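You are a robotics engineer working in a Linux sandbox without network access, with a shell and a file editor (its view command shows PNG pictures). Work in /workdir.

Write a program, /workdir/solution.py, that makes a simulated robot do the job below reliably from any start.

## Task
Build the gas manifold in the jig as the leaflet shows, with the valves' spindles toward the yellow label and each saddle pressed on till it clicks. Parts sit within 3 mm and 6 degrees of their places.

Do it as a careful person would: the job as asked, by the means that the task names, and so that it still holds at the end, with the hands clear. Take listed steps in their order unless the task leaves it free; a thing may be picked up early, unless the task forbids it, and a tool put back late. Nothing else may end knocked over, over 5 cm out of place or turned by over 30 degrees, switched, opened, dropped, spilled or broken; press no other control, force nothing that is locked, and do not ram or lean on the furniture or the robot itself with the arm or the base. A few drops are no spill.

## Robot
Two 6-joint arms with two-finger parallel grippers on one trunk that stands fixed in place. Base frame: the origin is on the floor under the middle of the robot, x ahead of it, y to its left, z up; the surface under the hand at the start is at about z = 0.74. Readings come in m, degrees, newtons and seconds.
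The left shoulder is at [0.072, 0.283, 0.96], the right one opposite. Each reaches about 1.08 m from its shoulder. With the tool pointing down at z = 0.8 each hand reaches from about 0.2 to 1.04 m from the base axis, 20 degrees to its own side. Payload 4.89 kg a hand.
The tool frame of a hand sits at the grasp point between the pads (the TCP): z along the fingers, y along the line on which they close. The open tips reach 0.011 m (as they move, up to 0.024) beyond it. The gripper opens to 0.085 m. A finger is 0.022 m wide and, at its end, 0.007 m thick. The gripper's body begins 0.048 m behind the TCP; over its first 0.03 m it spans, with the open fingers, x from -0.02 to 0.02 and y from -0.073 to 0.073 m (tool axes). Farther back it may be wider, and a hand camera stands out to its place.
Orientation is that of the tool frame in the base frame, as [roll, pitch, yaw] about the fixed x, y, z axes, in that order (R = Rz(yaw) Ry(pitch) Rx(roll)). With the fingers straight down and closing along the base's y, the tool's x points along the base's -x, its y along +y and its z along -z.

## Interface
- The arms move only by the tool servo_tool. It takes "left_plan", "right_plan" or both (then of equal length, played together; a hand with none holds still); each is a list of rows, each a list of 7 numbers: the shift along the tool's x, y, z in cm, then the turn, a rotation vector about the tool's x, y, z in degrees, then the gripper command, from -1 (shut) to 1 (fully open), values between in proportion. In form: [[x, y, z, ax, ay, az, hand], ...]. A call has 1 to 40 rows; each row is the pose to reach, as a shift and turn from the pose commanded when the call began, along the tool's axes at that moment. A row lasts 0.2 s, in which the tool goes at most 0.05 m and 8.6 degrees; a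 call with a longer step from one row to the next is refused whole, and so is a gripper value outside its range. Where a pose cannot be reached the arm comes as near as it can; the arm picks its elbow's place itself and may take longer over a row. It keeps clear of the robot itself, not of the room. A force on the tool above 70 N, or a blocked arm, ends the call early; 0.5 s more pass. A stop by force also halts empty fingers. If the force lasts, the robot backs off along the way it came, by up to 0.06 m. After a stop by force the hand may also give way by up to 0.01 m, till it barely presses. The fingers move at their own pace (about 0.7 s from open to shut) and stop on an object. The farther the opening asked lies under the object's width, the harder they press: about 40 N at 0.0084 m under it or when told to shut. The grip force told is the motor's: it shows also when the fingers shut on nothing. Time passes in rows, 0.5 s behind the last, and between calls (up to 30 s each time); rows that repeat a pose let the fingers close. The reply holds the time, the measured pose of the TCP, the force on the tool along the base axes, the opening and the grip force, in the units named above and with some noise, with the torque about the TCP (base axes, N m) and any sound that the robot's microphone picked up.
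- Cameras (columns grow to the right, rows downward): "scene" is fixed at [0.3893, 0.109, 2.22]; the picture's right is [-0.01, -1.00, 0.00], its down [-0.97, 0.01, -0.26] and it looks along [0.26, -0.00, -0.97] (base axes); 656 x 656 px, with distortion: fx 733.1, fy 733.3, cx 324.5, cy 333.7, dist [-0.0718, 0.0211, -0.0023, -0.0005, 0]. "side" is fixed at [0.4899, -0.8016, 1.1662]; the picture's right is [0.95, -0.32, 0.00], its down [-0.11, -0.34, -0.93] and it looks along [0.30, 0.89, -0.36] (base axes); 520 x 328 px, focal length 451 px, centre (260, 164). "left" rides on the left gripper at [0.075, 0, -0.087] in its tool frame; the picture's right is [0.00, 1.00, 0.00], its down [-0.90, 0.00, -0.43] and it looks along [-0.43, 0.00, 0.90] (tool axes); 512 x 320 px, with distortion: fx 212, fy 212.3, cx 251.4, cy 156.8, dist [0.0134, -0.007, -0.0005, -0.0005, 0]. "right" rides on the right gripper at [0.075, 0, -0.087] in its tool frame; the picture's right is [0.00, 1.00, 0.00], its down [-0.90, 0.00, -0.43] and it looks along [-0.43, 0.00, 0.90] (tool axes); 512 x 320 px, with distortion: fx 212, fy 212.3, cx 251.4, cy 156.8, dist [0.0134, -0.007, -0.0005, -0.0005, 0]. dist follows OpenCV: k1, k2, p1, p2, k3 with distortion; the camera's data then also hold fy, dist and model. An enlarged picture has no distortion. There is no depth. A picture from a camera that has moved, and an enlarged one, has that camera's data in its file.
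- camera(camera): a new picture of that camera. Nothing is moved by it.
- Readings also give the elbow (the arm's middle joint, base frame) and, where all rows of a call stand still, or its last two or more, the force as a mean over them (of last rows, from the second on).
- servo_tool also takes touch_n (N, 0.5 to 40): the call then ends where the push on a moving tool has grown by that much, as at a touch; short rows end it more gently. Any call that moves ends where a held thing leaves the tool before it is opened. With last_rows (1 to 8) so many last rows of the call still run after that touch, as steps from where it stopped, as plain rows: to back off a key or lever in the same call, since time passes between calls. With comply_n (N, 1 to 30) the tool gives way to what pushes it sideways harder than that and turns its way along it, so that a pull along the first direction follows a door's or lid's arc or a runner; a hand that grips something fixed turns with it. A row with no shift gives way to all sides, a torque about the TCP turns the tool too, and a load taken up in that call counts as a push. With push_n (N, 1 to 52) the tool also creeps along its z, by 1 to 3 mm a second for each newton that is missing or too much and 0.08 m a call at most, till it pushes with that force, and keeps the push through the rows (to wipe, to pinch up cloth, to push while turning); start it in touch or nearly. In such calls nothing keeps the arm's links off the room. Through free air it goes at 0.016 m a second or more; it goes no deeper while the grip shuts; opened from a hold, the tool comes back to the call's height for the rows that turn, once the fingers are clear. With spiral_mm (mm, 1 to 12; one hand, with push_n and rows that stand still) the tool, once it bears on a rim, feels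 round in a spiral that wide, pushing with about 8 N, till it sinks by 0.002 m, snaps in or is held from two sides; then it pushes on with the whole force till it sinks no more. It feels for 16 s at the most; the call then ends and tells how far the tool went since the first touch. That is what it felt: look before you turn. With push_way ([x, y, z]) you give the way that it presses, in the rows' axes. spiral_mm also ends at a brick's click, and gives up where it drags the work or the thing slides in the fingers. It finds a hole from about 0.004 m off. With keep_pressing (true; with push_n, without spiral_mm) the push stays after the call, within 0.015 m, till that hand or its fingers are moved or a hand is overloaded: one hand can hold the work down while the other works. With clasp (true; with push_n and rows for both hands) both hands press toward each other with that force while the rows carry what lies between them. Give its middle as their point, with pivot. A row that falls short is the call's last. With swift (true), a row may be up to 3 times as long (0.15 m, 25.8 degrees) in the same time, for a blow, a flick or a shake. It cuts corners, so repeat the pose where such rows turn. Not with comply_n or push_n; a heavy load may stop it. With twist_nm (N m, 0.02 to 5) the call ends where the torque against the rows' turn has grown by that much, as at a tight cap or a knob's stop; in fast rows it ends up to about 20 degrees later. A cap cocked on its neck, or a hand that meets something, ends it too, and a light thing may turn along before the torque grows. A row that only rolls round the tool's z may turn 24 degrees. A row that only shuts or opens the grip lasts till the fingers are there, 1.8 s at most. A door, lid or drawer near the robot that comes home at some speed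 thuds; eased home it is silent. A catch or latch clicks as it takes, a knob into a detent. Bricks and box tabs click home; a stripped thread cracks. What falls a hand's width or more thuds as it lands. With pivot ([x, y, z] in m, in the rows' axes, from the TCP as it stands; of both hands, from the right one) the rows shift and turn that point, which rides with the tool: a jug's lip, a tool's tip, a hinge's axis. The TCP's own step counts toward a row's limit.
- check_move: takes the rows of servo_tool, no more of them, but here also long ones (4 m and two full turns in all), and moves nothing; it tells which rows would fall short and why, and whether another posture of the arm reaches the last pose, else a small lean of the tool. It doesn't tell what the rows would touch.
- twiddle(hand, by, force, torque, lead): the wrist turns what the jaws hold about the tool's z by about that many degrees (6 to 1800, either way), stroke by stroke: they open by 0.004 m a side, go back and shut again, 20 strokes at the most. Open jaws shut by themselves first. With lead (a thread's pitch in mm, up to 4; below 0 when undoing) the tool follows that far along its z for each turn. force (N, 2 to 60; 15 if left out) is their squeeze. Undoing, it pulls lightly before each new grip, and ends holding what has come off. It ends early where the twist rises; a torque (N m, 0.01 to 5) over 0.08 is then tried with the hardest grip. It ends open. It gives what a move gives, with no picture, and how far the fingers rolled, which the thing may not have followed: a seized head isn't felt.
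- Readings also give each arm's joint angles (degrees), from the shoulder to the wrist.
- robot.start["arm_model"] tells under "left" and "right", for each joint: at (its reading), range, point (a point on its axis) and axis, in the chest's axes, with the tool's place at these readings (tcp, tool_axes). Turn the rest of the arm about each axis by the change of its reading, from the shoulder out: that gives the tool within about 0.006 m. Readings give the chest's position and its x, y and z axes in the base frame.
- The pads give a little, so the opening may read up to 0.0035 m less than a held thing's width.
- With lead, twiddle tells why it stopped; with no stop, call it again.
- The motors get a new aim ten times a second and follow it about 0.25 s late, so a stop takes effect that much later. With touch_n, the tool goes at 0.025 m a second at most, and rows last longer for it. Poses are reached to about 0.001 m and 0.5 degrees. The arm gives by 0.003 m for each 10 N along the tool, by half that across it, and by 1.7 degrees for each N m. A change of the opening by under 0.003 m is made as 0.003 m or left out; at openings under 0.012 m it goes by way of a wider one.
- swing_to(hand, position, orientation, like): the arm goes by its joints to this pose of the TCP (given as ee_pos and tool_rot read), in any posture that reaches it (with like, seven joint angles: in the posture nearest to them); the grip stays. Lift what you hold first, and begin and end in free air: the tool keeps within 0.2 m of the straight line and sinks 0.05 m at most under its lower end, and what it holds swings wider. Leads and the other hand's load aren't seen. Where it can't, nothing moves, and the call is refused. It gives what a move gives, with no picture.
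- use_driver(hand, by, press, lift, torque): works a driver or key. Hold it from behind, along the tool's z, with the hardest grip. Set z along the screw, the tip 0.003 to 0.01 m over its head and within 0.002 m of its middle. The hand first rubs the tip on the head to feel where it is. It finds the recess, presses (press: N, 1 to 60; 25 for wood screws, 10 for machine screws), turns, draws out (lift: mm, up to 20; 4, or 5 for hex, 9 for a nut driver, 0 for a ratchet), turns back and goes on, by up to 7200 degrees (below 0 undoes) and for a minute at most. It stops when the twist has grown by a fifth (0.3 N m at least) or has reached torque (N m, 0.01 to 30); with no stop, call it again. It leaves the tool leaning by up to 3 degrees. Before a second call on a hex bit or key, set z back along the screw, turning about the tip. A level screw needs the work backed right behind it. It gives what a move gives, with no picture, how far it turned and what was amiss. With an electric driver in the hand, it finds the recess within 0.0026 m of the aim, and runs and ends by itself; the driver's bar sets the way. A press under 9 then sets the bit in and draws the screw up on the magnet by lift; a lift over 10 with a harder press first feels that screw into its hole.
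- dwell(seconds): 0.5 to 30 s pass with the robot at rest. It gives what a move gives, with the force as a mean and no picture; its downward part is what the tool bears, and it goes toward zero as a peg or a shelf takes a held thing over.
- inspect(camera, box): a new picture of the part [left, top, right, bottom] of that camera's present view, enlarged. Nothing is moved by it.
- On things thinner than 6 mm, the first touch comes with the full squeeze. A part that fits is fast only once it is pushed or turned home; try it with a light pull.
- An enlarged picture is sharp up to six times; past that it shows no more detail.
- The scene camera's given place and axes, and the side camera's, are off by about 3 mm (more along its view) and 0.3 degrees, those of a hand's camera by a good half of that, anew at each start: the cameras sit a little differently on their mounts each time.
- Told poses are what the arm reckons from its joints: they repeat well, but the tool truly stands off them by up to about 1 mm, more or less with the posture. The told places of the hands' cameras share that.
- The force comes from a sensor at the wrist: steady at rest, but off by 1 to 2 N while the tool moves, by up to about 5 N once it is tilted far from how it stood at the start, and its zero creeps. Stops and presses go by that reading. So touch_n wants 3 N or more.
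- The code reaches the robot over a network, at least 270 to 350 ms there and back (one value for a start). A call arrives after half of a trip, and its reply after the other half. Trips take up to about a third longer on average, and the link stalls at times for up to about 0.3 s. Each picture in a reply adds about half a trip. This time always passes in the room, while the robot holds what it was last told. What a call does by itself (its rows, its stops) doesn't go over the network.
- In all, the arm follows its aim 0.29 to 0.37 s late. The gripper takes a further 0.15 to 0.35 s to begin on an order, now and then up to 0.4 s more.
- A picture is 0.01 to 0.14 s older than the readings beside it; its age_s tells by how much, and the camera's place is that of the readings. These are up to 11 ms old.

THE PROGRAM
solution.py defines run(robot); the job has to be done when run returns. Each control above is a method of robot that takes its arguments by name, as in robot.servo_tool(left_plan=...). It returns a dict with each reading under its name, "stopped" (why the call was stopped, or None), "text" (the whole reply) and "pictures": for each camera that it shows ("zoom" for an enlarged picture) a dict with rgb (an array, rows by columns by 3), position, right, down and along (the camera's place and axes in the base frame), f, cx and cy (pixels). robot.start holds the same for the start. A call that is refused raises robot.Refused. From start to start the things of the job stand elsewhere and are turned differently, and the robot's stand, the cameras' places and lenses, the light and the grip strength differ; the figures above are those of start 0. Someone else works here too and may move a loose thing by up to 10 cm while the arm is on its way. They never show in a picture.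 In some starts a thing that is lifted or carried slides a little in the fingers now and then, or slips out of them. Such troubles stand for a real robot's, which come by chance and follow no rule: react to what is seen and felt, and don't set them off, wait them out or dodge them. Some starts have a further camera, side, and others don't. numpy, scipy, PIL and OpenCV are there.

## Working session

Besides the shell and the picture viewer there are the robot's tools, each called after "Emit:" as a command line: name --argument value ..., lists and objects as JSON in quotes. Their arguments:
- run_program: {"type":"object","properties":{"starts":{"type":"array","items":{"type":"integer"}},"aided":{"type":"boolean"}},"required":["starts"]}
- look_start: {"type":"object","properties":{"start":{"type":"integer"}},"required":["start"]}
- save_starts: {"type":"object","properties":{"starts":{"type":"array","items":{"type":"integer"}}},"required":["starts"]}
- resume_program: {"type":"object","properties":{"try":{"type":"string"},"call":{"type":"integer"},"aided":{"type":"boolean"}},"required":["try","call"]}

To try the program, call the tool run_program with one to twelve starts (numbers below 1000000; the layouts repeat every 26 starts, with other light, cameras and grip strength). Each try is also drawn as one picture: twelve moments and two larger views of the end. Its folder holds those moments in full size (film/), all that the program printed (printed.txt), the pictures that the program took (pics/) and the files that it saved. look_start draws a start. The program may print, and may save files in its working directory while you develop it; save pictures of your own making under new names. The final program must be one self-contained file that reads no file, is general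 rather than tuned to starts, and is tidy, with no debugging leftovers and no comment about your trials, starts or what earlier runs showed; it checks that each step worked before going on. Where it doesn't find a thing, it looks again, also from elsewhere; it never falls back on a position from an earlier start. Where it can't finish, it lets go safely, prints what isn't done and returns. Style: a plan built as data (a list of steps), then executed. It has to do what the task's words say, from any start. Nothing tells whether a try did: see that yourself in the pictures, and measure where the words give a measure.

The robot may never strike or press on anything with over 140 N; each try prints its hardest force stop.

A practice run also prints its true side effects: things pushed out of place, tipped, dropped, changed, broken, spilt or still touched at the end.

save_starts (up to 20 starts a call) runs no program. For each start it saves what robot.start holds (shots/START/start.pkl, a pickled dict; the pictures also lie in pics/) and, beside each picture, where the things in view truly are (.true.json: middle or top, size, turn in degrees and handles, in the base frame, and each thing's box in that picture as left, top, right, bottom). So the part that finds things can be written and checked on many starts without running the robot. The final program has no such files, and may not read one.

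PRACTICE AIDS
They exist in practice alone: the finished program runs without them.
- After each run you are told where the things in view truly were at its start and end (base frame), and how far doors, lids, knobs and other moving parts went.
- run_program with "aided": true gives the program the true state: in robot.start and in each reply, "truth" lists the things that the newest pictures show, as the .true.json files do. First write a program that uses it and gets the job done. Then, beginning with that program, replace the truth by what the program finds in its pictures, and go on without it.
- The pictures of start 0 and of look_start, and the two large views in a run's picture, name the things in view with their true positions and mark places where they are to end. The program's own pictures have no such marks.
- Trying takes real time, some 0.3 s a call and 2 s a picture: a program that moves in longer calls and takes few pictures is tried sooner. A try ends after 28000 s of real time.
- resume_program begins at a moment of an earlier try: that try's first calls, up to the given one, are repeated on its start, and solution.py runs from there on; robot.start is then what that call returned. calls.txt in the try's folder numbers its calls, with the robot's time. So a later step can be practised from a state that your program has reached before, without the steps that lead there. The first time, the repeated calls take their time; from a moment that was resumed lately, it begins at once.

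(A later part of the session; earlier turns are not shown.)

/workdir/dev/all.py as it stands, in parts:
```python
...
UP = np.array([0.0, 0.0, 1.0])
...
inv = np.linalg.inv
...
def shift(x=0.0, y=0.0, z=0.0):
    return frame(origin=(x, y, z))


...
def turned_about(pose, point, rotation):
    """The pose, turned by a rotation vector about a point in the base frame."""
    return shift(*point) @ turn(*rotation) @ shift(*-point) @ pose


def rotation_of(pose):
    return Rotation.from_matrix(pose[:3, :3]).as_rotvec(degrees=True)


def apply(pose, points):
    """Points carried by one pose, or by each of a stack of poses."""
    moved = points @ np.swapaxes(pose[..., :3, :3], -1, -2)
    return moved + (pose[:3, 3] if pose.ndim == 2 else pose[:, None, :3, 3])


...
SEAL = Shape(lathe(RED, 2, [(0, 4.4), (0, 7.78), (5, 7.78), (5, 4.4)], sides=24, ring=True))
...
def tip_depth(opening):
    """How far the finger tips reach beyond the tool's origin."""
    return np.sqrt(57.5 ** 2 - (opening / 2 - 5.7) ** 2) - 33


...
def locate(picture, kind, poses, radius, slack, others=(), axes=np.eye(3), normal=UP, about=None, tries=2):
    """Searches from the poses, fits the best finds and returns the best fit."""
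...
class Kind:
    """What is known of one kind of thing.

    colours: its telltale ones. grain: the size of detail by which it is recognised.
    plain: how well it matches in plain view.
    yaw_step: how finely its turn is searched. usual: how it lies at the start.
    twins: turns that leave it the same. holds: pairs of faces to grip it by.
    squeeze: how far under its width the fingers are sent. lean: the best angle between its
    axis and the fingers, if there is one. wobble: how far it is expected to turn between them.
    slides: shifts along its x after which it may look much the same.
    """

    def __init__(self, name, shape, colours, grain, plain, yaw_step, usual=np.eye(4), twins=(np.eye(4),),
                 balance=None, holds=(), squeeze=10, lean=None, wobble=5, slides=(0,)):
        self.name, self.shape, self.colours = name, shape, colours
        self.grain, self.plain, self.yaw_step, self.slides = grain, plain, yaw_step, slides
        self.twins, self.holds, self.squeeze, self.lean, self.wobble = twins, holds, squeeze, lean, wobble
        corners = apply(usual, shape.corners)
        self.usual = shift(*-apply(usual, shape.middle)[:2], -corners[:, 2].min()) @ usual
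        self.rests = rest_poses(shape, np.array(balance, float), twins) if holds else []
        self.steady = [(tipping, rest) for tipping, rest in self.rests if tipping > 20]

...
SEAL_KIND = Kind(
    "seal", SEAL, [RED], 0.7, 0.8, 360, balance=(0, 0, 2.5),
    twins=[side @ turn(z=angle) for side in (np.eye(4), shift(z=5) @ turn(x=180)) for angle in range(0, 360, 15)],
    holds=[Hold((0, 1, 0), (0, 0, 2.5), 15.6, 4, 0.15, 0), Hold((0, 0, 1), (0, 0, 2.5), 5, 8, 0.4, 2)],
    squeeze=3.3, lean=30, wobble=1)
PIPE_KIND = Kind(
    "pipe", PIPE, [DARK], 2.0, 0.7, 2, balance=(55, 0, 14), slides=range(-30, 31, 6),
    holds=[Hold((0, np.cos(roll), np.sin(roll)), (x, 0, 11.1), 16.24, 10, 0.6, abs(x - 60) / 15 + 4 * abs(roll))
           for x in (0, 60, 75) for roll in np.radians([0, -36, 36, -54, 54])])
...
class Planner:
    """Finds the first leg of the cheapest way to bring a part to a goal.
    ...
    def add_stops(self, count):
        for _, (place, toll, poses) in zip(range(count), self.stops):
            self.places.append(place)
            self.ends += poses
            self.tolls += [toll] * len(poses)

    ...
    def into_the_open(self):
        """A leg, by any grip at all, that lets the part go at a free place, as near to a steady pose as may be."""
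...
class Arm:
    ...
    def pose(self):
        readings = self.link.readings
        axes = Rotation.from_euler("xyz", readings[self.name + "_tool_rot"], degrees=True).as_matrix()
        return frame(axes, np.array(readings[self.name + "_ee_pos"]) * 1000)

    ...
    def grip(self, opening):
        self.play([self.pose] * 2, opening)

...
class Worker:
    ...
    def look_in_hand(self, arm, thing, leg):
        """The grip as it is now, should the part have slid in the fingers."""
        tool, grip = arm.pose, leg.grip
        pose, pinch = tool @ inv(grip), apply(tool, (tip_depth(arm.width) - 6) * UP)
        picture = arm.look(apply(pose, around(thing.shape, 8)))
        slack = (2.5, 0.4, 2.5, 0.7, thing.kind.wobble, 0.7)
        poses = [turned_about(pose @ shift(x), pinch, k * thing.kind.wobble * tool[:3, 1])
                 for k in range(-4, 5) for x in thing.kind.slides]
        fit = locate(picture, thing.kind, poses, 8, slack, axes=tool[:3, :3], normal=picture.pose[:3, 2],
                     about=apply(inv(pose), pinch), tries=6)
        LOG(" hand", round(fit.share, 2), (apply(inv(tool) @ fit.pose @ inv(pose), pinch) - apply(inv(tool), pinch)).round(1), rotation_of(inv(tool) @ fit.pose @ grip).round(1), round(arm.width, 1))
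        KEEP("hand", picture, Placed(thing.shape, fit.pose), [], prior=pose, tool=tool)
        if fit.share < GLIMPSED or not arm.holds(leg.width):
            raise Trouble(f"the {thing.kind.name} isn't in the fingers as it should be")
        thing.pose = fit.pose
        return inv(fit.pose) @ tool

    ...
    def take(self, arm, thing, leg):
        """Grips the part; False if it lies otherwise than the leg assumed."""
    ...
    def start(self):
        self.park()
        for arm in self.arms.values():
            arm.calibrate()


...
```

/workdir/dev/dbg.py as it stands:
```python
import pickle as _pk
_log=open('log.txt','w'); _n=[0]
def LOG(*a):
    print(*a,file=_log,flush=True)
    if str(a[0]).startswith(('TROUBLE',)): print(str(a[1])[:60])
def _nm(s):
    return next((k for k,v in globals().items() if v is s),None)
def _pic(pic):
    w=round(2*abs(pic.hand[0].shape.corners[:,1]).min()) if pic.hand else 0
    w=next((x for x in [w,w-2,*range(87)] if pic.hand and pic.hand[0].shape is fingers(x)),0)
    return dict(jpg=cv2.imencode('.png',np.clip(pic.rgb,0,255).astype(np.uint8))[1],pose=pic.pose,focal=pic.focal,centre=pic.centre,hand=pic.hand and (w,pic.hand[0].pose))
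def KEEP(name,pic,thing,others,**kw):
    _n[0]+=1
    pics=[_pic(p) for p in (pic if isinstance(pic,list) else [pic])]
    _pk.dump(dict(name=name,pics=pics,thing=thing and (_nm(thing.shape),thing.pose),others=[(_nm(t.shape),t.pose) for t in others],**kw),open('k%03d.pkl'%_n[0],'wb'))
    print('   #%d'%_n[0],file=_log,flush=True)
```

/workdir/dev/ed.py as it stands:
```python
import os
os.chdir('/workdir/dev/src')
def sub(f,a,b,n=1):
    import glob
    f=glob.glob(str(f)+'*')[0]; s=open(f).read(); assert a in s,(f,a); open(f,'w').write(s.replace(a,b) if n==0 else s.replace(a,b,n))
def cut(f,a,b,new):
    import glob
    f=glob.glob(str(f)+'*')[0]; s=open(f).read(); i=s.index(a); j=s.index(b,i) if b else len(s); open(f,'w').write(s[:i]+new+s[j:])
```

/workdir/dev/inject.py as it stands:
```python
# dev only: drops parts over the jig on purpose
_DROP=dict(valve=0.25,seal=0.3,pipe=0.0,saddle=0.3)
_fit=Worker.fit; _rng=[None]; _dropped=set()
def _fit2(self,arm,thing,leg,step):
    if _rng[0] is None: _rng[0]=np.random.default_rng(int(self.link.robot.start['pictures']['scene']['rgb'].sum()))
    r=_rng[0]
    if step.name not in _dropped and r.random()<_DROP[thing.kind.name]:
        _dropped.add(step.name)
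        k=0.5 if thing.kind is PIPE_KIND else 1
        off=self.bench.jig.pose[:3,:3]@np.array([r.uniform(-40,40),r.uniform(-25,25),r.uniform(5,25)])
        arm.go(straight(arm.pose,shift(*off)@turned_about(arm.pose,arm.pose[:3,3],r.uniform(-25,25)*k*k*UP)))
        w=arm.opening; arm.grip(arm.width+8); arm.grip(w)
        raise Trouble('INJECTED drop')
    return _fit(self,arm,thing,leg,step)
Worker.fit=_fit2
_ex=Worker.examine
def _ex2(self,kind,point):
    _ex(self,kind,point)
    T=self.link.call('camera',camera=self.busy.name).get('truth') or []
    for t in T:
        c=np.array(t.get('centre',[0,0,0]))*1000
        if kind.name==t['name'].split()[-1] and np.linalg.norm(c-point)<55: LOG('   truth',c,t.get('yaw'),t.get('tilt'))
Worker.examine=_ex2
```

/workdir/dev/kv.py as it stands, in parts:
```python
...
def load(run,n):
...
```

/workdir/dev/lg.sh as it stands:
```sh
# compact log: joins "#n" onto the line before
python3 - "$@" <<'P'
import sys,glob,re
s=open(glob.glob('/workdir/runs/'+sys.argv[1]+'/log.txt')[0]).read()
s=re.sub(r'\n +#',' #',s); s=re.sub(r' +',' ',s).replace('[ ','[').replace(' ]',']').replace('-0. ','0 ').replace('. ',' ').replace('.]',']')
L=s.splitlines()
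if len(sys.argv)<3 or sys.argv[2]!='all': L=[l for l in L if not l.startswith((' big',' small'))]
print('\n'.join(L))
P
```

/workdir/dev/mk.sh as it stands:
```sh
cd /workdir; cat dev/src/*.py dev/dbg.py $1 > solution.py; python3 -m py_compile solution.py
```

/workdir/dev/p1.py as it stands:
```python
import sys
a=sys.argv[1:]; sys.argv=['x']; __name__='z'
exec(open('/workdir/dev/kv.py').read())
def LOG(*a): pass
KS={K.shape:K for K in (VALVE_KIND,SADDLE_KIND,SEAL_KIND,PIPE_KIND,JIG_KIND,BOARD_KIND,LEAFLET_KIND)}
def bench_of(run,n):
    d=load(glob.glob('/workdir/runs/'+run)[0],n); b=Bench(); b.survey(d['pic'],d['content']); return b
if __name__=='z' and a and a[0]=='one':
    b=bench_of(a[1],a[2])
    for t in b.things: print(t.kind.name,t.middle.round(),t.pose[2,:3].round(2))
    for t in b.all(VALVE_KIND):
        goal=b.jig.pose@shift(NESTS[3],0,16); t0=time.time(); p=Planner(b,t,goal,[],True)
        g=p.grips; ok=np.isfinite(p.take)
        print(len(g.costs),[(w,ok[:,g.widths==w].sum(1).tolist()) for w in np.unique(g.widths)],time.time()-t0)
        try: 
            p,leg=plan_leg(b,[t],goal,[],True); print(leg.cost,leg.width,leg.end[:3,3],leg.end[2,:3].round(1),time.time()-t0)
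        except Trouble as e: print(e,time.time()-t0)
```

View /workdir/v/a.png

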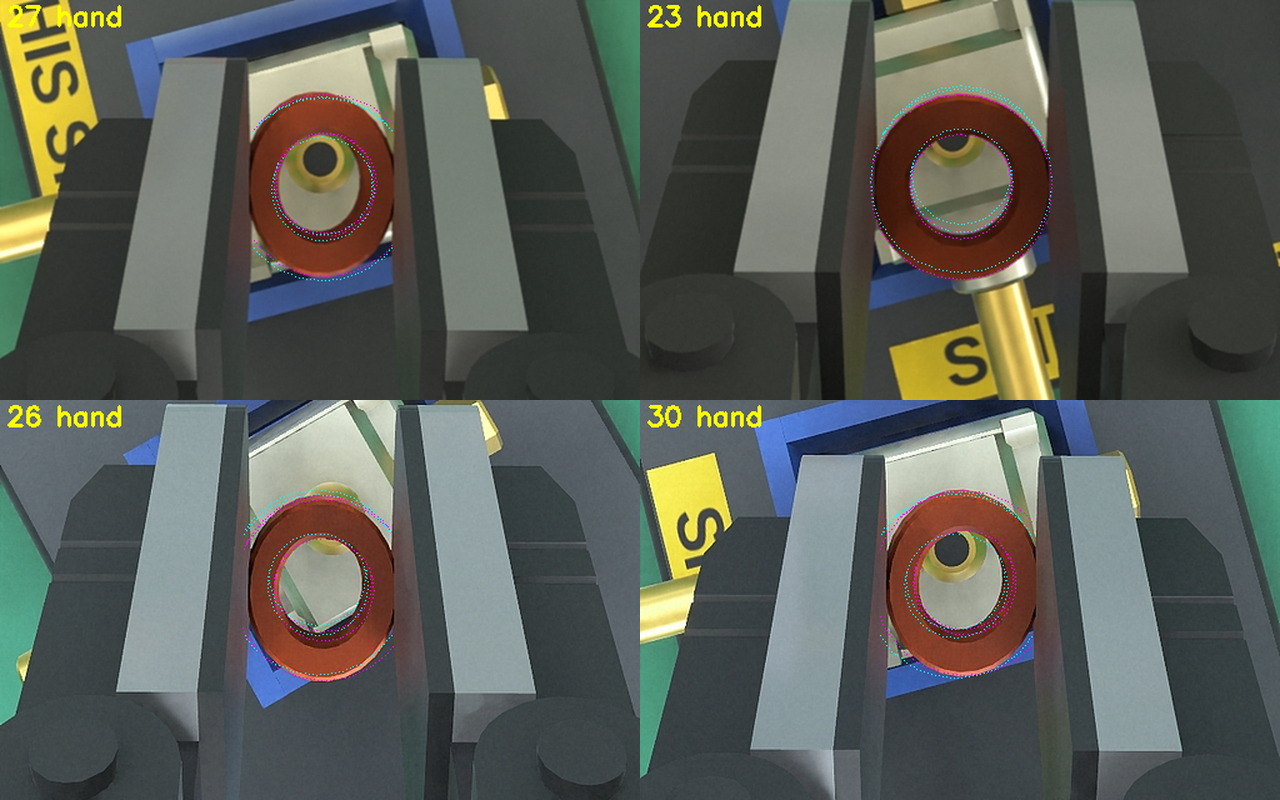

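```bash
cd /workdir; cat > dev/p6.py <<'E'
import sys
A=sys.argv[1:]; sys.argv=['x']
exec(open('/workdir/dev/p1.py').read())
import re
for run in sorted(glob.glob('/workdir/runs/023_*')):
    for m in re.finditer(r' hand ([\d.]+) .* (1[1-5]\.\d)\n +#(\d+)',open(run+'/log.txt').read()):
        d=load(run,m[3]); w=float(m[2]); tool,pose=d['tool'],d['prior']; grip=inv(pose)@tool; picture=d['pic']
        pinch=apply(tool,(tip_depth(w)-6)*UP); out=[]
        for add in (9,0,0.4,0.8):
            squash=grip@np.diag([1,min(1,(w+add)/15.6),1,1])@inv(grip)
            poses=[turned_about(pose,pinch,k*tool[:3,1])@squash for k in range(-4,5)]
            fit=locate(picture,SEAL_KIND,poses,8,(2.5,0.4,2.5,0.7,1,0.7),axes=tool[:3,:3],normal=picture.pose[:3,2],about=apply(inv(pose),pinch),tries=6)
            out.append('%.2f %s'%(fit.share,(apply(inv(tool)@fit.pose,SEAL.middle)-apply(inv(grip),SEAL.middle)).round(1)))
        print(run[-7:],m[3],w,m[1],' | '.join(out))
E
python3 dev/p6.py; cat /tmp/mc_s.txt
```

```text
start10 19 15.1 0.87 0.87 [ 1.7 -0.2  0.4] | 0.80 [ 1.7 -0.1  0.2] | 0.85 [ 1.7 -0.2  0.3] | 0.87 [ 1.7 -0.2  0.4]
start10 23 15.1 0.87 0.87 [0.6 0.  0.3] | 0.81 [ 0.8  0.  -0. ] | 0.87 [0.6 0.  0.3] | 0.87 [0.6 0.  0.3]
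start10 29 15.1 0.8 0.80 [-0.2  0.   0.3] | 0.75 [-0.1  0.   0.1] | 0.78 [-0.1  0.   0.2] | 0.80 [-0.2  0.   0.3]
start10 38 12.9 0.63 0.63 [-0.8 -0.9  0. ] | 0.81 [-0.5 -0.4 -0.5] | 0.86 [-0.7 -0.4 -0.3] | 0.80 [-0.8 -0.4 -0.2]
start11 26 12.9 0.69 0.69 [-0.4  0.5 -0.3] | 0.89 [ 0.   0.3 -0.8] | 0.90 [-0.1  0.3 -0.7] | 0.90 [-0.3  0.3 -0.4]
start11 30 12.9 0.66 0.66 [ 0.2  0.7 -0. ] | 0.84 [ 0.3  0.5 -0.2] | 0.91 [0.2 0.5 0. ] | 0.89 [0.1 0.5 0.1]
start11 34 14.7 0.9 0.90 [-0.   0.2 -0.4] | 0.77 [ 0.1  0.2 -0.6] | 0.79 [ 0.   0.2 -0.5] | 0.86 [-0.1  0.2 -0.4]
start11 38 15.2 0.9 0.90 [-0.8  0.2 -0.5] | 0.90 [-0.7  0.2 -0.7] | 0.90 [-0.8  0.2 -0.5] | 0.90 [-0.8  0.2 -0.5]
start52 19 15.7 0.88 0.88 [ 0.6 -0.1 -0. ] | 0.88 [ 0.6 -0.1 -0. ] | 0.88 [ 0.6 -0.1 -0. ] | 0.88 [ 0.6 -0.1 -0. ]
start52 23 15.7 0.89 0.89 [-0.4 -0.  -0.5] | 0.89 [-0.4 -0.  -0.5] | 0.89 [-0.4 -0.  -0.5] | 0.89 [-0.4 -0.  -0.5]
start52 27 12.4 0.52 0.52 [-0.2  0.2  0.7] | 0.71 [ 0.6 -0.3 -0.2] | 0.77 [ 0.5 -0.3 -0.2] | 0.78 [ 0.3 -0.2  0. ]
start52 31 15.1 0.89 0.89 [-0.6 -0.1 -0.3] | 0.85 [-0.4 -0.1 -0.6] | 0.89 [-0.5 -0.1 -0.4] | 0.89 [-0.6 -0.1 -0.3]
start53 21 13.3 0.64 0.64 [-0.2  0.4 -0.1] | 0.92 [-0.1 -0.1 -0.3] | 0.88 [-0.3 -0.1 -0. ] | 0.71 [-0.5 -0.1  0.2]
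start53 25 15.6 0.92 0.92 [0.5 0.  0.1] | 0.92 [0.5 0.  0.1] | 0.92 [0.5 0.  0.1] | 0.92 [0.5 0.  0.1]
start53 29 14.8 0.91 0.91 [-0.2  0.  -0.3] | 0.80 [-0.1  0.1 -0.5] | 0.87 [-0.2  0.  -0.4] | 0.91 [-0.2  0.  -0.3]
start53 33 14.8 0.92 0.92 [0.7 0.  0.1] | 0.79 [ 0.8 -0.  -0.2] | 0.85 [0.7 0.  0. ] | 0.92 [0.7 0.  0.1]
start54 19 14.8 0.86 0.86 [1.2 0.  0.5] | 0.79 [1.4 0.  0.3] | 0.84 [1.3 0.1 0.4] | 0.86 [1.2 0.  0.5]
start54 23 13.3 0.62 0.62 [-0.1 -0.4  0.2] | 0.90 [ 0.1  0.  -0.1] | 0.86 [ 0.  -0.1  0. ] | 0.78 [-0.1 -0.2  0.1]
start54 27 14.8 0.89 0.89 [-0.1 -0.1 -0.1] | 0.77 [ 0.1 -0.1 -0.4] | 0.86 [-0.1 -0.1 -0.2] | 0.89 [-0.1 -0.1 -0.1]
start54 31 14.8 0.92 0.92 [ 0.  -0.4  0.1] | 0.88 [ 0.3 -0.4 -0.3] | 0.92 [ 0.1 -0.4 -0.2] | 0.92 [ 0.  -0.4  0.1]
start57 22 14.7 0.88 0.88 [-0.5  0.2 -0.4] | 0.74 [-0.3  0.2 -0.7] | 0.87 [-0.4  0.2 -0.6] | 0.89 [-0.5  0.2 -0.5]
start57 26 15.6 0.88 0.88 [0.7 0.2 0.1] | 0.88 [0.7 0.2 0.1] | 0.88 [0.7 0.2 0.1] | 0.88 [0.7 0.2 0.1]
start57 30 15.3 0.83 0.83 [ 0.1 -0.1 -0.3] | 0.78 [ 0.1 -0.  -0.3] | 0.83 [ 0.1 -0.1 -0.3] | 0.83 [ 0.1 -0.1 -0.3]
start57 34 14.7 0.93 0.93 [-0.6  0.1 -0.4] | 0.75 [-0.3  0.  -0.7] | 0.87 [-0.4  0.1 -0.6] | 0.93 [-0.6  0.1 -0.5]
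 16 open [123.  39.  16.] [1. 0. 0.] w33.0 1s
 25 open [136.  73.  13.] [ 0.  1. -0.] w30.0 2s
 32 open [257. -14.  16.] [ 0.   0.6 -0.8] w18.0 1s
```

```bash
cd /workdir && cat > /tmp/e1.py <<'E'
exec(open('/workdir/dev/ed.py').read())
cut(90,'''        poses = [turned_about(pose @ shift(x), pinch''','''        LOG(" hand"''','''        narrowing = min(1, (arm.width + 0.4) / leg.width) if thing.kind.soft else 1
        squash = grip @ np.diag([1, narrowing, 1, 1]) @ inv(grip)
        poses = [turned_about(pose @ shift(x), pinch, k * thing.kind.wobble * tool[:3, 1]) @ squash
                 for k in range(-4, 5) for x in thing.kind.slides]
        fit = locate(picture, thing.kind, poses, 8, slack, axes=tool[:3, :3], normal=picture.pose[:3, 2],
                     about=apply(inv(pose), pinch), tries=6)
        thing.pose = fit.pose @ inv(squash)
''')
sub(90,'''        thing.pose = fit.pose
        return inv(fit.pose) @ tool''','''        return inv(thing.pose) @ tool''')
sub(90,'''(apply(inv(tool) @ fit.pose @ inv(pose), pinch) - apply(inv(tool), pinch)).round(1), rotation_of(inv(tool) @ fit.pose @ grip).round(1)''','''(apply(inv(tool) @ thing.pose @ inv(pose), pinch) - apply(inv(tool), pinch)).round(1), rotation_of(inv(tool) @ thing.pose @ grip).round(1)''')
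sub(40,'''slides=(0,)):''','''slides=(0,), soft=False):''')
sub(40,'''self.grain, self.plain, self.yaw_step, self.slides = grain, plain, yaw_step, slides''','''self.grain, self.plain, self.yaw_step, self.slides, self.soft = grain, plain, yaw_step, slides, soft''')
sub(40,'''after which it may look much the same.
''','''after which it may look much the same. soft: whether a grip squashes it.
''')
sub(40,'lean=30, wobble=1)','lean=30, wobble=1, soft=True)')
E
python3 /tmp/e1.py
cat >> dev/inject.py <<'E'
_DROP.update(pipe=0.5)
_plan_leg=plan_leg; _roughed=set()
def plan_leg(bench,things,goal,shunned,direct):
    if _rng[0] is not None and things[0].kind is not PIPE_KIND and _rng[0].random()<0.15:
        p=Planner(bench,things[0],goal,shunned,direct); p.add_stops(4); p.take[:]=np.inf
        leg=p.into_the_open()
        if leg: return p,leg
    return _plan_leg(bench,things,goal,shunned,direct)
E
sh dev/mk.sh dev/inject.py; (timeout 1500 python3 dev/p2.py mc r 80 2 > /tmp/mc_r.txt 2>&1 &)
```

```text
(no output)
```

Emit:
run_program --starts '[55,56,58,59]' --aided true

```text
start 55: the program ran to its end; ended at 1922 s after 519 calls; force stops 0; side effects: none; picture: runs/024_start55/film.png
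truly, at the start (base frame, m): short manifold pipe middle [0.728, 0.078, 0.769], turned -88.0 degrees; clip-on valve middle [0.73, 0.453, 0.758], turned -77.0 degrees; valve seal middle [0.953, -0.035, 0.762], turned -120.0 degrees; clip-on valve middle [0.921, 0.337, 0.758], turned 138.0 degrees; valve seal middle [0.932, -0.071, 0.762], turned -120.0 degrees; clip-on valve middle [1.004, 0.388, 0.758], turned -177.0 degrees; valve seal middle [0.911, -0.108, 0.762], turned -120.0 degrees; clip-on valve middle [0.913, 0.435, 0.758], turned -123.0 degrees; valve seal middle [0.89, -0.144, 0.762], turned -120.0 degrees; spring saddle middle [0.797, -0.148, 0.748], turned 13.0 degrees; spring saddle middle [0.667, -0.035, 0.748], turned -93.0 degrees; spring saddle middle [0.655, 0.19, 0.748], turned -142.0 degrees; spring saddle middle [0.875, -0.239, 0.748], turned -112.0 degrees
truly, at the end (base frame, m): short manifold pipe middle [0.728, 0.078, 0.769], turned -88.0 degrees; clip-on valve middle [0.819, 0.312, 0.774], turned -90.0 degrees; valve seal middle [0.953, -0.035, 0.762], turned -120.0 degrees; clip-on valve middle [0.819, 0.237, 0.774], turned -90.0 degrees; valve seal middle [0.932, -0.071, 0.762], turned -120.0 degrees; clip-on valve middle [0.819, 0.162, 0.774], turned -91.0 degrees; clip-on valve middle [0.819, 0.087, 0.774], turned -90.0 degrees; spring saddle middle [0.797, -0.148, 0.748], turned 13.0 degrees; spring saddle middle [0.667, -0.035, 0.748], turned -93.0 degrees; spring saddle middle [0.655, 0.19, 0.748], turned -142.0 degrees; spring saddle middle [0.875, -0.239, 0.748], turned -112.0 degrees
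valve 3 in its nest: INJECTED drop
seal 1 on its spigot: the hand can't get at the part
seal 1 on its spigot: the hand can't get at the part
seal 1 on its spigot: the hand can't get at the part
seal 1 on its spigot: the hand can't get at the part
seal 1 on its spigot: the hand can't get at the part
seal 1 on its spigot: the hand can't get at the part
seal 1 on its spigot: the hand can't get at the part
seal 1 on its spigot: the hand can't get at the part
seal 1 on its spigot: the hand can't get at the part
seal 1 on its spigot: the hand can't get at the part
seal 1 on its spigot: the hand can't get at the part
seal 1 on its spigot: the hand can't get at the part
Stopped: the hand can't get at the part. Not done: seal 1 on its spigot, seal 2 on its spigot, seal 3 on its spigot, seal 4 on its spigot, saddles out of the pipe's way, pipe on the valves, saddle 1 over its valve, saddle 1 pressed till it clicks, saddle 2 over its valve, saddle 2 pressed till it clicks, saddle 3 over its valve, saddle 3 pressed till it clicks, saddle 4 over its valve, saddle 4 pressed till it clicks.

start 56: the program ran to its end; ended at 1467 s after 590 calls; force stops 0; side effects: none; picture: runs/024_start56/film.png
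truly, at the start (base frame, m): short manifold pipe middle [0.72, 0.021, 0.769], turned 109.0 degrees; clip-on valve middle [0.843, 0.375, 0.758], turned 176.0 degrees; valve seal middle [0.93, -0.197, 0.762], turned -70.0 degrees; clip-on valve middle [0.933, 0.44, 0.758], turned -169.0 degrees; valve seal middle [0.944, -0.237, 0.762], turned -70.0 degrees; clip-on valve middle [0.787, 0.368, 0.758], turned 173.0 degrees; valve seal middle [0.959, -0.276, 0.762], turned -70.0 degrees; clip-on valve middle [0.959, 0.253, 0.758], turned 24.0 degrees; valve seal middle [0.973, -0.315, 0.762], turned -70.0 degrees; spring saddle middle [0.763, -0.395, 0.748], turned 25.0 degrees; spring saddle middle [0.816, -0.237, 0.748], turned 119.0 degrees; spring saddle middle [0.948, 0.073, 0.748], turned 22.0 degrees; spring saddle middle [1.081, -0.383, 0.748], turned 102.0 degrees
truly, at the end (base frame, m): short manifold pipe middle [0.83, 0.054, 0.813], turned -90.0 degrees; clip-on valve middle [0.82, 0.138, 0.774], turned -90.0 degrees; clip-on valve middle [0.82, -0.013, 0.774], turned -90.0 degrees; valve seal middle [0.83, 0.212, 0.784], turned 54.0 degrees; clip-on valve middle [0.82, 0.212, 0.774], turned -90.0 degrees; clip-on valve middle [0.819, 0.063, 0.774], turned -90.0 degrees; spring saddle middle [0.831, 0.138, 0.791], turned -90.0 degrees; spring saddle middle [0.831, 0.212, 0.791], turned -90.0 degrees; spring saddle middle [0.831, -0.013, 0.791], turned 90.0 degrees; spring saddle middle [0.83, 0.063, 0.791], turned -90.0 degrees
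valve 2 in its nest: INJECTED drop
valve 2 in its nest: the valve isn't where it was
valve 3 in its nest: INJECTED drop
seal 1 on its spigot: INJECTED drop
seal 3 on its spigot: INJECTED drop
seal 3 on its spigot: the seal isn't where it was
seal 4 on its spigot: INJECTED drop
seal 4 on its spigot: the seal isn't in the fingers as it sh
saddle 3 over its valve: INJECTED drop

start 58: the program ran to its end; ended at 8079 s after 2946 calls; force stops 0; side effects: none; picture: runs/024_start58/film.png
truly, at the start (base frame, m): short manifold pipe middle [0.699, 0.194, 0.769], turned 93.0 degrees; clip-on valve middle [0.872, 0.266, 0.758], turned 175.0 degrees; valve seal middle [0.865, -0.289, 0.762], turned -51.0 degrees; clip-on valve middle [0.936, 0.104, 0.758], turned 33.0 degrees; valve seal middle [0.891, -0.322, 0.762], turned -51.0 degrees; clip-on valve middle [0.94, 0.41, 0.758], turned 171.0 degrees; valve seal middle [0.918, -0.355, 0.762], turned -51.0 degrees; clip-on valve middle [0.703, 0.472, 0.758], turned 142.0 degrees; valve seal middle [0.944, -0.387, 0.762], turned -51.0 degrees; spring saddle middle [0.947, -0.071, 0.748], turned 139.0 degrees; spring saddle middle [1.091, -0.285, 0.748], turned -141.0 degrees; spring saddle middle [0.678, -0.165, 0.748], turned 154.0 degrees; spring saddle middle [0.662, -0.222, 0.748], turned -161.0 degrees
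truly, at the end (base frame, m): short manifold pipe middle [0.83, -0.045, 0.813], turned -90.0 degrees; clip-on valve middle [0.82, -0.038, 0.774], turned -90.0 degrees; valve seal middle [0.831, -0.038, 0.784], turned 112.0 degrees; clip-on valve middle [0.819, -0.113, 0.774], turned -90.0 degrees; valve seal middle [0.83, 0.037, 0.784], turned 38.0 degrees; clip-on valve middle [0.819, 0.112, 0.774], turned -89.0 degrees; valve seal middle [0.83, 0.112, 0.784], turned 157.0 degrees; clip-on valve middle [0.82, 0.037, 0.774], turned -90.0 degrees; valve seal middle [0.83, -0.113, 0.784], turned 17.0 degrees; spring saddle middle [0.831, 0.037, 0.791], turned 90.0 degrees; spring saddle middle [1.157, -0.196, 0.756], turned -56.0 degrees; spring saddle middle [0.831, -0.038, 0.791], turned 90.0 degrees; spring saddle middle [0.83, 0.112, 0.791], turned -92.0 degrees
seal 1 on its spigot: INJECTED drop
seal 1 on its spigot: the seal isn't in the fingers as it sh
seal 1 on its spigot: the seal isn't where it was
seal 4 on its spigot: the seal isn't in the fingers as it sh
saddle 1 over its valve: stopped in row 1 (right hand): the 
saddle 1 over its valve: INJECTED drop
saddle 4 over its valve: no saddle was found
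saddle 4 over its valve: no saddle was found
saddle 4 over its valve: no saddle was found
saddle 4 over its valve: no saddle was found
saddle 4 over its valve: the hand met something on its way t
saddle 4 over its valve: no saddle was found
saddle 4 over its valve: no saddle was found
saddle 4 over its valve: no saddle was found
saddle 4 over its valve: no saddle was found
saddle 4 over its valve: no saddle was found
saddle 4 over its valve: no saddle was found
saddle 4 over its valve: no saddle was found
Stopped: no saddle was found. Not done: saddle 4 over its valve, saddle 4 pressed till it clicks.

start 59: the program ran to its end; ended at 1250 s after 442 calls; force stops 0; side effects: none; picture: runs/024_start59/film.png
truly, at the start (base frame, m): short manifold pipe middle [0.734, 0.01, 0.769], turned -92.0 degrees; clip-on valve middle [1.036, 0.279, 0.758], turned -19.0 degrees; valve seal middle [0.839, -0.291, 0.762], turned -75.0 degrees; clip-on valve middle [0.97, 0.411, 0.758], turned 14.0 degrees; valve seal middle [0.85, -0.332, 0.762], turned -75.0 degrees; clip-on valve middle [0.922, 0.269, 0.758], turned -112.0 degrees; valve seal middle [0.861, -0.372, 0.762], turned -75.0 degrees; clip-on valve middle [0.91, 0.153, 0.758], turned -64.0 degrees; valve seal middle [0.872, -0.413, 0.762], turned -75.0 degrees; spring saddle middle [0.666, -0.237, 0.748], turned -113.0 degrees; spring saddle middle [0.663, -0.062, 0.748], turned -106.0 degrees; spring saddle middle [0.771, -0.42, 0.748], turned -139.0 degrees; spring saddle middle [0.999, -0.343, 0.748], turned -75.0 degrees; seal board middle [0.855, -0.352, 0.751], turned -75.0 degrees
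truly, at the end (base frame, m): short manifold pipe middle [0.732, 0.011, 0.769], turned -92.0 degrees; clip-on valve middle [0.818, -0.038, 0.774], turned -90.0 degrees; valve seal middle [0.839, -0.291, 0.762], turned -75.0 degrees; clip-on valve middle [0.819, -0.113, 0.774], turned -90.0 degrees; valve seal middle [0.85, -0.332, 0.762], turned -75.0 degrees; clip-on valve middle [0.819, 0.037, 0.774], turned -90.0 degrees; valve seal middle [0.861, -0.372, 0.762], turned -75.0 degrees; clip-on valve middle [0.819, 0.112, 0.774], turned -90.0 degrees; valve seal middle [0.807, 0.139, 0.75], turned 22.0 degrees; spring saddle middle [0.666, -0.237, 0.748], turned -113.0 degrees; spring saddle middle [0.663, -0.062, 0.748], turned -106.0 degrees; spring saddle middle [0.771, -0.42, 0.748], turned -139.0 degrees; spring saddle middle [0.999, -0.343, 0.748], turned -75.0 degrees
valve 3 in its nest: INJECTED drop
valve 4 in its nest: the valve isn't where it was
seal 1 on its spigot: INJECTED drop
seal 1 on its spigot: the hand can't get at the part
Stopped: the hand can't get at the part. Not done: seal 1 on its spigot, seal 2 on its spigot, seal 3 on its spigot, seal 4 on its spigot, saddles out of the pipe's way, pipe on the valves, saddle 1 over its valve, saddle 1 pressed till it clicks, saddle 2 over its valve, saddle 2 pressed till it clicks, saddle 3 over its valve, saddle 3 pressed till it clicks, saddle 4 over its valve, saddle 4 pressed till it clicks.
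```

```bash
cd /workdir; sh dev/lg.sh 024_start55 all | cut -c1-170 | awk '/LEG t/||/TROUBLE/||/big/||/small/||/examine/||/NUDGE/||/check/' | head -60; cat /tmp/mc_r.txt
```

```text
 big leaflet 0.45 False
 big jig 0.63 [839 208]
 big seal board 0.45 False
 big pipe 0.53 [733 129]
 small seal 0.83 [982 -37 740]
 small seal 0.84 [1005 2 740]
 small seal 0.09 [959 -75 740]
 small valve 0.55 [1017 388 740]
 small valve 0.64 [748 465 740]
 small saddle 0.85 [675 -46 748]
 small valve 0.02 [938 -154 753]
 small valve 0.67 [924 339 740]
 small valve 0.02 [938 -154 753]
 small saddle 0.99 [651 184 748]
 small valve 0.02 [950 -168 740]
 small valve 0.02 [1016 -184 753]
 small saddle 0.29 [946 461 753]
 small valve 0.02 [1025 -182 753]
 small saddle 0.01 [934 -189 748]
 small valve 0.13 [591 -273 740]
 small saddle 0.19 [950 466 768]
 small saddle 0.02 [1025 -168 768]
 small valve 0.3 [932 440 740]
 small saddle 0.02 [941 -169 768]
 small valve 0.11 [700 244 742]
 small saddle 0.1 [686 -41 770]
 small saddle 0.02 [1043 -165 768]
 small saddle 0.28 [947 456 748]
 small saddle 0.33 [932 441 768]
 small saddle 0.03 [942 -169 768]
 small saddle 0.02 [944 -206 768]
 small saddle 0.25 [939 445 740]
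 small valve 0.05 [762 -117 740]
 small saddle 0.02 [1088 -163 768]
 small saddle 0.11 [960 481 768]
 small valve 0.02 [950 -168 740]
 small saddle 0.07 [770 -110 748]
 small saddle 0.02 [957 -205 768]
 small saddle 0.3 [897 391 740]
 small valve 0.08 [778 -118 753]
 small saddle 0.02 [971 -168 768]
 small valve 0.18 [880 462 753]
 small saddle 0.1 [958 471 748]
 small saddle 0.12 [570 -280 768]
 small saddle 0.02 [990 -204 768]
 small valve 0.01 [911 -202 753]
 small valve 0.19 [838 284 810]
 small valve 0.06 [613 -290 753]
 small saddle 0.09 [692 -99 797]
 small saddle 0.34 [932 441 768]
 small saddle 0.1 [593 -247 768]
 small saddle 0.02 [1004 -204 768]
 small valve 0.13 [751 160 760]
 small saddle 0.13 [780 206 775]
 small saddle 0.02 [995 -167 768]
 small valve 0.12 [752 151 760]
 small saddle 0.08 [753 -97 740]
 small saddle 0.31 [847 318 804]
 small saddle 0.18 [698 -44 748]
 small valve 0.09 [692 233 753]
10 [286.  64.   3.] [0. 0. 1.] [-15.   4.] [-8. -2.] [-4.  1.] STUCK 7s
16 [228.  72.   3.] [0. 0. 1.] [ 3. 12.] STUCK 3s
47 [77. 53.  3.] [0. 0. 1.] [-20.  -0.] [-8. -2.] [-4. -0.] STUCK 10s
49 [ 52. -35.  11.] [0. 0. 1.] [-14.  -8.] ok 4s
51 [44. 31. 11.] [0. 0. 1.] [-42.  11.] ok 2s
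bad 3 of 80 tmax 10 costs [ 4.  4.  5. 15.]
```

View /workdir/runs/024_start55/film.png

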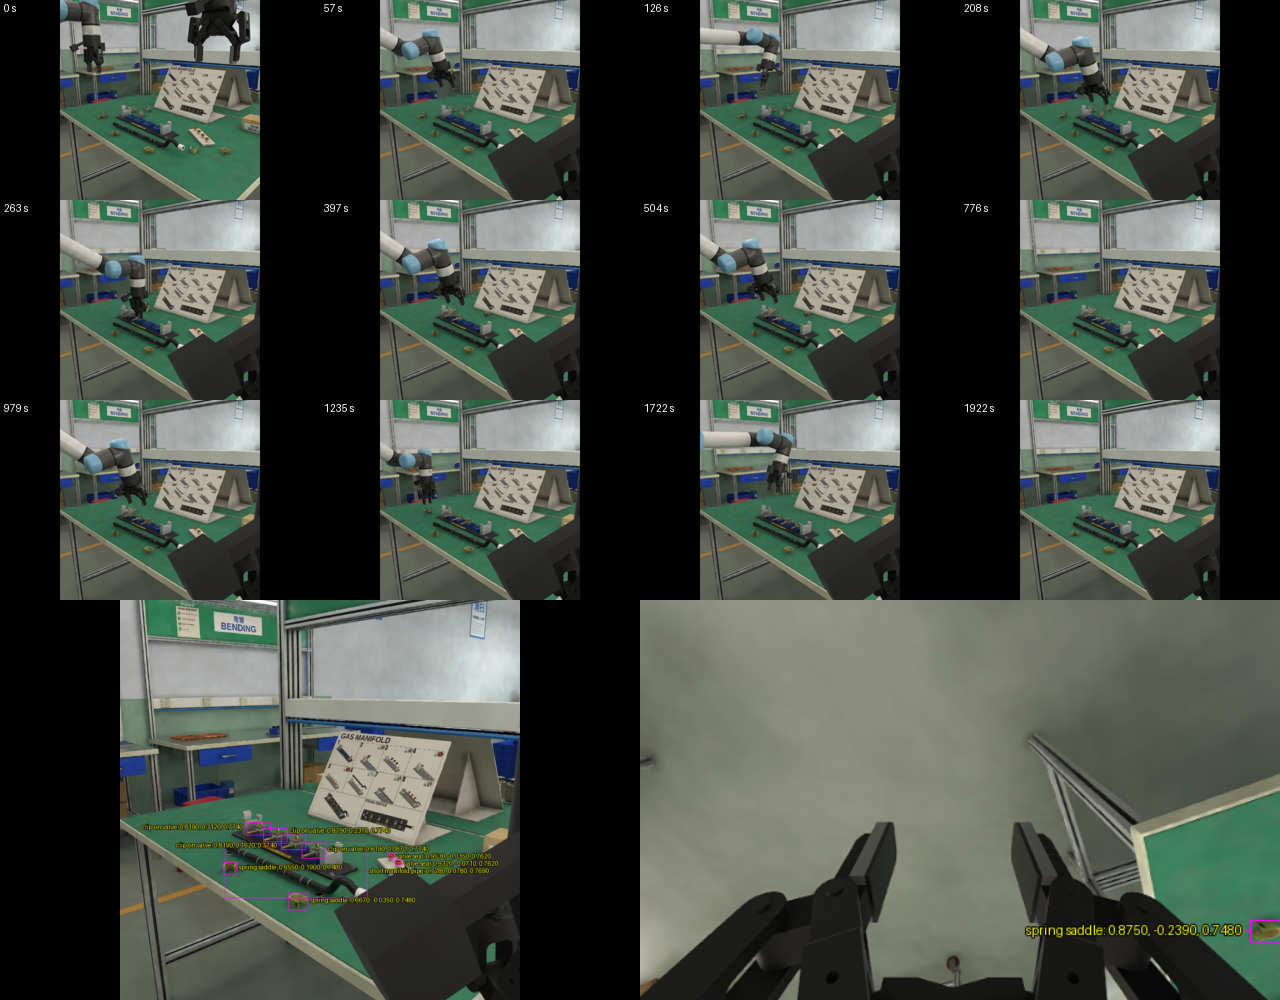

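```bash
cd /workdir; ls shots | tr '\n' ' '; cat > dev/cams.py <<'E'
import glob,pickle,numpy as np,sys
rows=[]
for f in glob.glob('/workdir/shots/*/start.pkl'):
    n=int(f.split('/')[-2]); s=pickle.load(open(f,'rb')); c=s['pictures']['scene']
    if n>=int(sys.argv[1]): rows.append((n,n%26,np.round(c['position'],2).tolist(),int(np.degrees(np.arcsin(-c['along'][2]))),c['rgb'].shape[1::-1],int(c['f']),'side' in s['pictures']))
for r in sorted(rows): print(*r)
E
python3 dev/cams.py 0
```

```text
0 1 10 11 12 2 26 27 28 29 3 30 31 32 33 34 35 36 37 38 4 5 6 7 8 9 0 0 [0.39, 0.11, 2.22] 75 (656, 656) 733 True
1 1 [0.64, -0.28, 1.82] 74 (656, 656) 612 True
2 2 [0.56, 0.08, 1.91] 78 (656, 656) 554 True
3 3 [0.6, 0.19, 1.79] 77 (656, 656) 497 True
4 4 [0.53, -0.13, 1.91] 76 (656, 656) 546 True
5 5 [0.51, 0.29, 1.88] 69 (656, 656) 653 True
6 6 [0.76, -0.7, 1.54] 49 (656, 656) 642 True
7 7 [0.66, 0.35, 1.83] 71 (656, 656) 512 True
8 8 [0.58, 0.36, 1.85] 70 (656, 656) 557 True
9 9 [0.4, -0.77, 1.92] 51 (656, 656) 772 True
10 10 [0.58, 0.3, 1.87] 72 (656, 656) 591 True
11 11 [0.34, 0.11, 2.21] 67 (656, 656) 632 True
12 12 [0.61, 0.06, 1.93] 82 (656, 656) 670 True
26 0 [0.58, 0.15, 1.91] 79 (656, 656) 552 True
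27 1 [0.83, -0.1, 1.87] 86 (656, 656) 585 True
28 2 [0.78, 0.01, 1.93] 88 (656, 656) 525 True
29 3 [0.59, -0.44, 1.65] 54 (656, 656) 726 True
30 4 [0.37, 0.02, 2.24] 74 (656, 656) 727 True
31 5 [0.57, 0.23, 1.91] 74 (656, 656) 633 True
32 6 [0.89, -0.61, 1.64] 56 (656, 656) 626 True
33 7 [0.81, -0.09, 1.88] 83 (656, 656) 534 True
34 8 [0.49, -0.52, 1.63] 51 (656, 656) 654 True
35 9 [0.54, -0.26, 1.84] 70 (656, 656) 582 True
36 10 [0.55, 0.06, 1.88] 78 (656, 656) 539 True
37 11 [0.52, -0.24, 1.86] 70 (656, 656) 477 True
38 12 [0.52, -0.02, 1.91] 76 (656, 656) 669 True
```

Emit:
save_starts --starts '[55,58,59,60,61,62,63,64,78,79,80,81,82,83,84,85,86,87,88,89]'

```text
shots/55: start.pkl, pics/000_scene.true.json, pics/000_right.true.json, pics/000_left.true.json, pics/000_side.true.json
shots/58: start.pkl, pics/000_scene.true.json, pics/000_right.true.json, pics/000_left.true.json, pics/000_side.true.json
shots/59: start.pkl, pics/000_scene.true.json, pics/000_right.true.json, pics/000_left.true.json, pics/000_side.true.json
shots/60: start.pkl, pics/000_scene.true.json, pics/000_right.true.json, pics/000_left.true.json, pics/000_side.true.json
shots/61: start.pkl, pics/000_scene.true.json, pics/000_right.true.json, pics/000_left.true.json, pics/000_side.true.json
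shots/62: start.pkl, pics/000_scene.true.json, pics/000_right.true.json, pics/000_left.true.json, pics/000_side.true.json
shots/63: start.pkl, pics/000_scene.true.json, pics/000_right.true.json, pics/000_left.true.json, pics/000_side.true.json
shots/64: start.pkl, pics/000_scene.true.json, pics/000_right.true.json, pics/000_left.true.json, pics/000_side.true.json
shots/78: start.pkl, pics/000_scene.true.json, pics/000_right.true.json, pics/000_left.true.json, pics/000_side.true.json
shots/79: start.pkl, pics/000_scene.true.json, pics/000_right.true.json, pics/000_left.true.json, pics/000_side.true.json
shots/80: start.pkl, pics/000_scene.true.json, pics/000_right.true.json, pics/000_left.true.json, pics/000_side.true.json
shots/81: start.pkl, pics/000_scene.true.json, pics/000_right.true.json, pics/000_left.true.json, pics/000_side.true.json
shots/82: start.pkl, pics/000_scene.true.json, pics/000_right.true.json, pics/000_left.true.json, pics/000_side.true.json
shots/83: start.pkl, pics/000_scene.true.json, pics/000_right.true.json, pics/000_left.true.json, pics/000_side.true.json
shots/84: start.pkl, pics/000_scene.true.json, pics/000_right.true.json, pics/000_left.true.json, pics/000_side.true.json
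shots/85: start.pkl, pics/000_scene.true.json, pics/000_right.true.json, pics/000_left.true.json, pics/000_side.true.json
shots/86: start.pkl, pics/000_scene.true.json, pics/000_right.true.json, pics/000_left.true.json, pics/000_side.true.json
shots/87: start.pkl, pics/000_scene.true.json, pics/000_right.true.json, pics/000_left.true.json, pics/000_side.true.json
shots/88: start.pkl, pics/000_scene.true.json, pics/000_right.true.json, pics/000_left.true.json, pics/000_side.true.json
shots/89: start.pkl, pics/000_scene.true.json, pics/000_right.true.json, pics/000_left.true.json, pics/000_side.true.json
```

Emit:
save_starts --starts '[104,105,106,107,108,109,110,111,112,113,114,115,116,130,131,132,133,134,135,136]'

```text
shots/104: start.pkl, pics/000_scene.true.json, pics/000_right.true.json, pics/000_left.true.json, pics/000_side.true.json
shots/105: start.pkl, pics/000_scene.true.json, pics/000_right.true.json, pics/000_left.true.json, pics/000_side.true.json
shots/106: start.pkl, pics/000_scene.true.json, pics/000_right.true.json, pics/000_left.true.json, pics/000_side.true.json
shots/107: start.pkl, pics/000_scene.true.json, pics/000_right.true.json, pics/000_left.true.json, pics/000_side.true.json
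shots/108: start.pkl, pics/000_scene.true.json, pics/000_right.true.json, pics/000_left.true.json, pics/000_side.true.json
shots/109: start.pkl, pics/000_scene.true.json, pics/000_right.true.json, pics/000_left.true.json, pics/000_side.true.json
shots/110: start.pkl, pics/000_scene.true.json, pics/000_right.true.json, pics/000_left.true.json, pics/000_side.true.json
shots/111: start.pkl, pics/000_scene.true.json, pics/000_right.true.json, pics/000_left.true.json, pics/000_side.true.json
shots/112: start.pkl, pics/000_scene.true.json, pics/000_right.true.json, pics/000_left.true.json, pics/000_side.true.json
shots/113: start.pkl, pics/000_scene.true.json, pics/000_right.true.json, pics/000_left.true.json, pics/000_side.true.json
shots/114: start.pkl, pics/000_scene.true.json, pics/000_right.true.json, pics/000_left.true.json, pics/000_side.true.json
shots/115: start.pkl, pics/000_scene.true.json, pics/000_right.true.json, pics/000_left.true.json, pics/000_side.true.json
shots/116: start.pkl, pics/000_scene.true.json, pics/000_right.true.json, pics/000_left.true.json, pics/000_side.true.json
shots/130: start.pkl, pics/000_scene.true.json, pics/000_right.true.json, pics/000_left.true.json, pics/000_side.true.json
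shots/131: start.pkl, pics/000_scene.true.json, pics/000_right.true.json, pics/000_left.true.json, pics/000_side.true.json
shots/132: start.pkl, pics/000_scene.true.json, pics/000_right.true.json, pics/000_left.true.json, pics/000_side.true.json
shots/133: start.pkl, pics/000_scene.true.json, pics/000_right.true.json, pics/000_left.true.json, pics/000_side.true.json
shots/134: start.pkl, pics/000_scene.true.json, pics/000_right.true.json, pics/000_left.true.json, pics/000_side.true.json
shots/135: start.pkl, pics/000_scene.true.json, pics/000_right.true.json, pics/000_left.true.json, pics/000_side.true.json
shots/136: start.pkl, pics/000_scene.true.json, pics/000_right.true.json, pics/000_left.true.json, pics/000_side.true.json
```

Emit:
save_starts --starts '[137,138,139,140,141,142,156,157,158,159,160,161,162,163,164,165,166,167,168,90]'

```text
shots/137: start.pkl, pics/000_scene.true.json, pics/000_right.true.json, pics/000_left.true.json, pics/000_side.true.json
shots/138: start.pkl, pics/000_scene.true.json, pics/000_right.true.json, pics/000_left.true.json, pics/000_side.true.json
shots/139: start.pkl, pics/000_scene.true.json, pics/000_right.true.json, pics/000_left.true.json, pics/000_side.true.json
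shots/140: start.pkl, pics/000_scene.true.json, pics/000_right.true.json, pics/000_left.true.json, pics/000_side.true.json
shots/141: start.pkl, pics/000_scene.true.json, pics/000_right.true.json, pics/000_left.true.json, pics/000_side.true.json
shots/142: start.pkl, pics/000_scene.true.json, pics/000_right.true.json, pics/000_left.true.json, pics/000_side.true.json
shots/156: start.pkl, pics/000_scene.true.json, pics/000_right.true.json, pics/000_left.true.json, pics/000_side.true.json
shots/157: start.pkl, pics/000_scene.true.json, pics/000_right.true.json, pics/000_left.true.json, pics/000_side.true.json
shots/158: start.pkl, pics/000_scene.true.json, pics/000_right.true.json, pics/000_left.true.json, pics/000_side.true.json
shots/159: start.pkl, pics/000_scene.true.json, pics/000_right.true.json, pics/000_left.true.json, pics/000_side.true.json
shots/160: start.pkl, pics/000_scene.true.json, pics/000_right.true.json, pics/000_left.true.json, pics/000_side.true.json
shots/161: start.pkl, pics/000_scene.true.json, pics/000_right.true.json, pics/000_left.true.json, pics/000_side.true.json
shots/162: start.pkl, pics/000_scene.true.json, pics/000_right.true.json, pics/000_left.true.json, pics/000_side.true.json
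shots/163: start.pkl, pics/000_scene.true.json, pics/000_right.true.json, pics/000_left.true.json, pics/000_side.true.json
shots/164: start.pkl, pics/000_scene.true.json, pics/000_right.true.json, pics/000_left.true.json, pics/000_side.true.json
shots/165: start.pkl, pics/000_scene.true.json, pics/000_right.true.json, pics/000_left.true.json, pics/000_side.true.json
shots/166: start.pkl, pics/000_scene.true.json, pics/000_right.true.json, pics/000_left.true.json, pics/000_side.true.json
shots/167: start.pkl, pics/000_scene.true.json, pics/000_right.true.json, pics/000_left.true.json, pics/000_side.true.json
shots/168: start.pkl, pics/000_scene.true.json, pics/000_right.true.json, pics/000_left.true.json, pics/000_side.true.json
shots/90: start.pkl, pics/000_scene.true.json, pics/000_right.true.json, pics/000_left.true.json, pics/000_side.true.json
```

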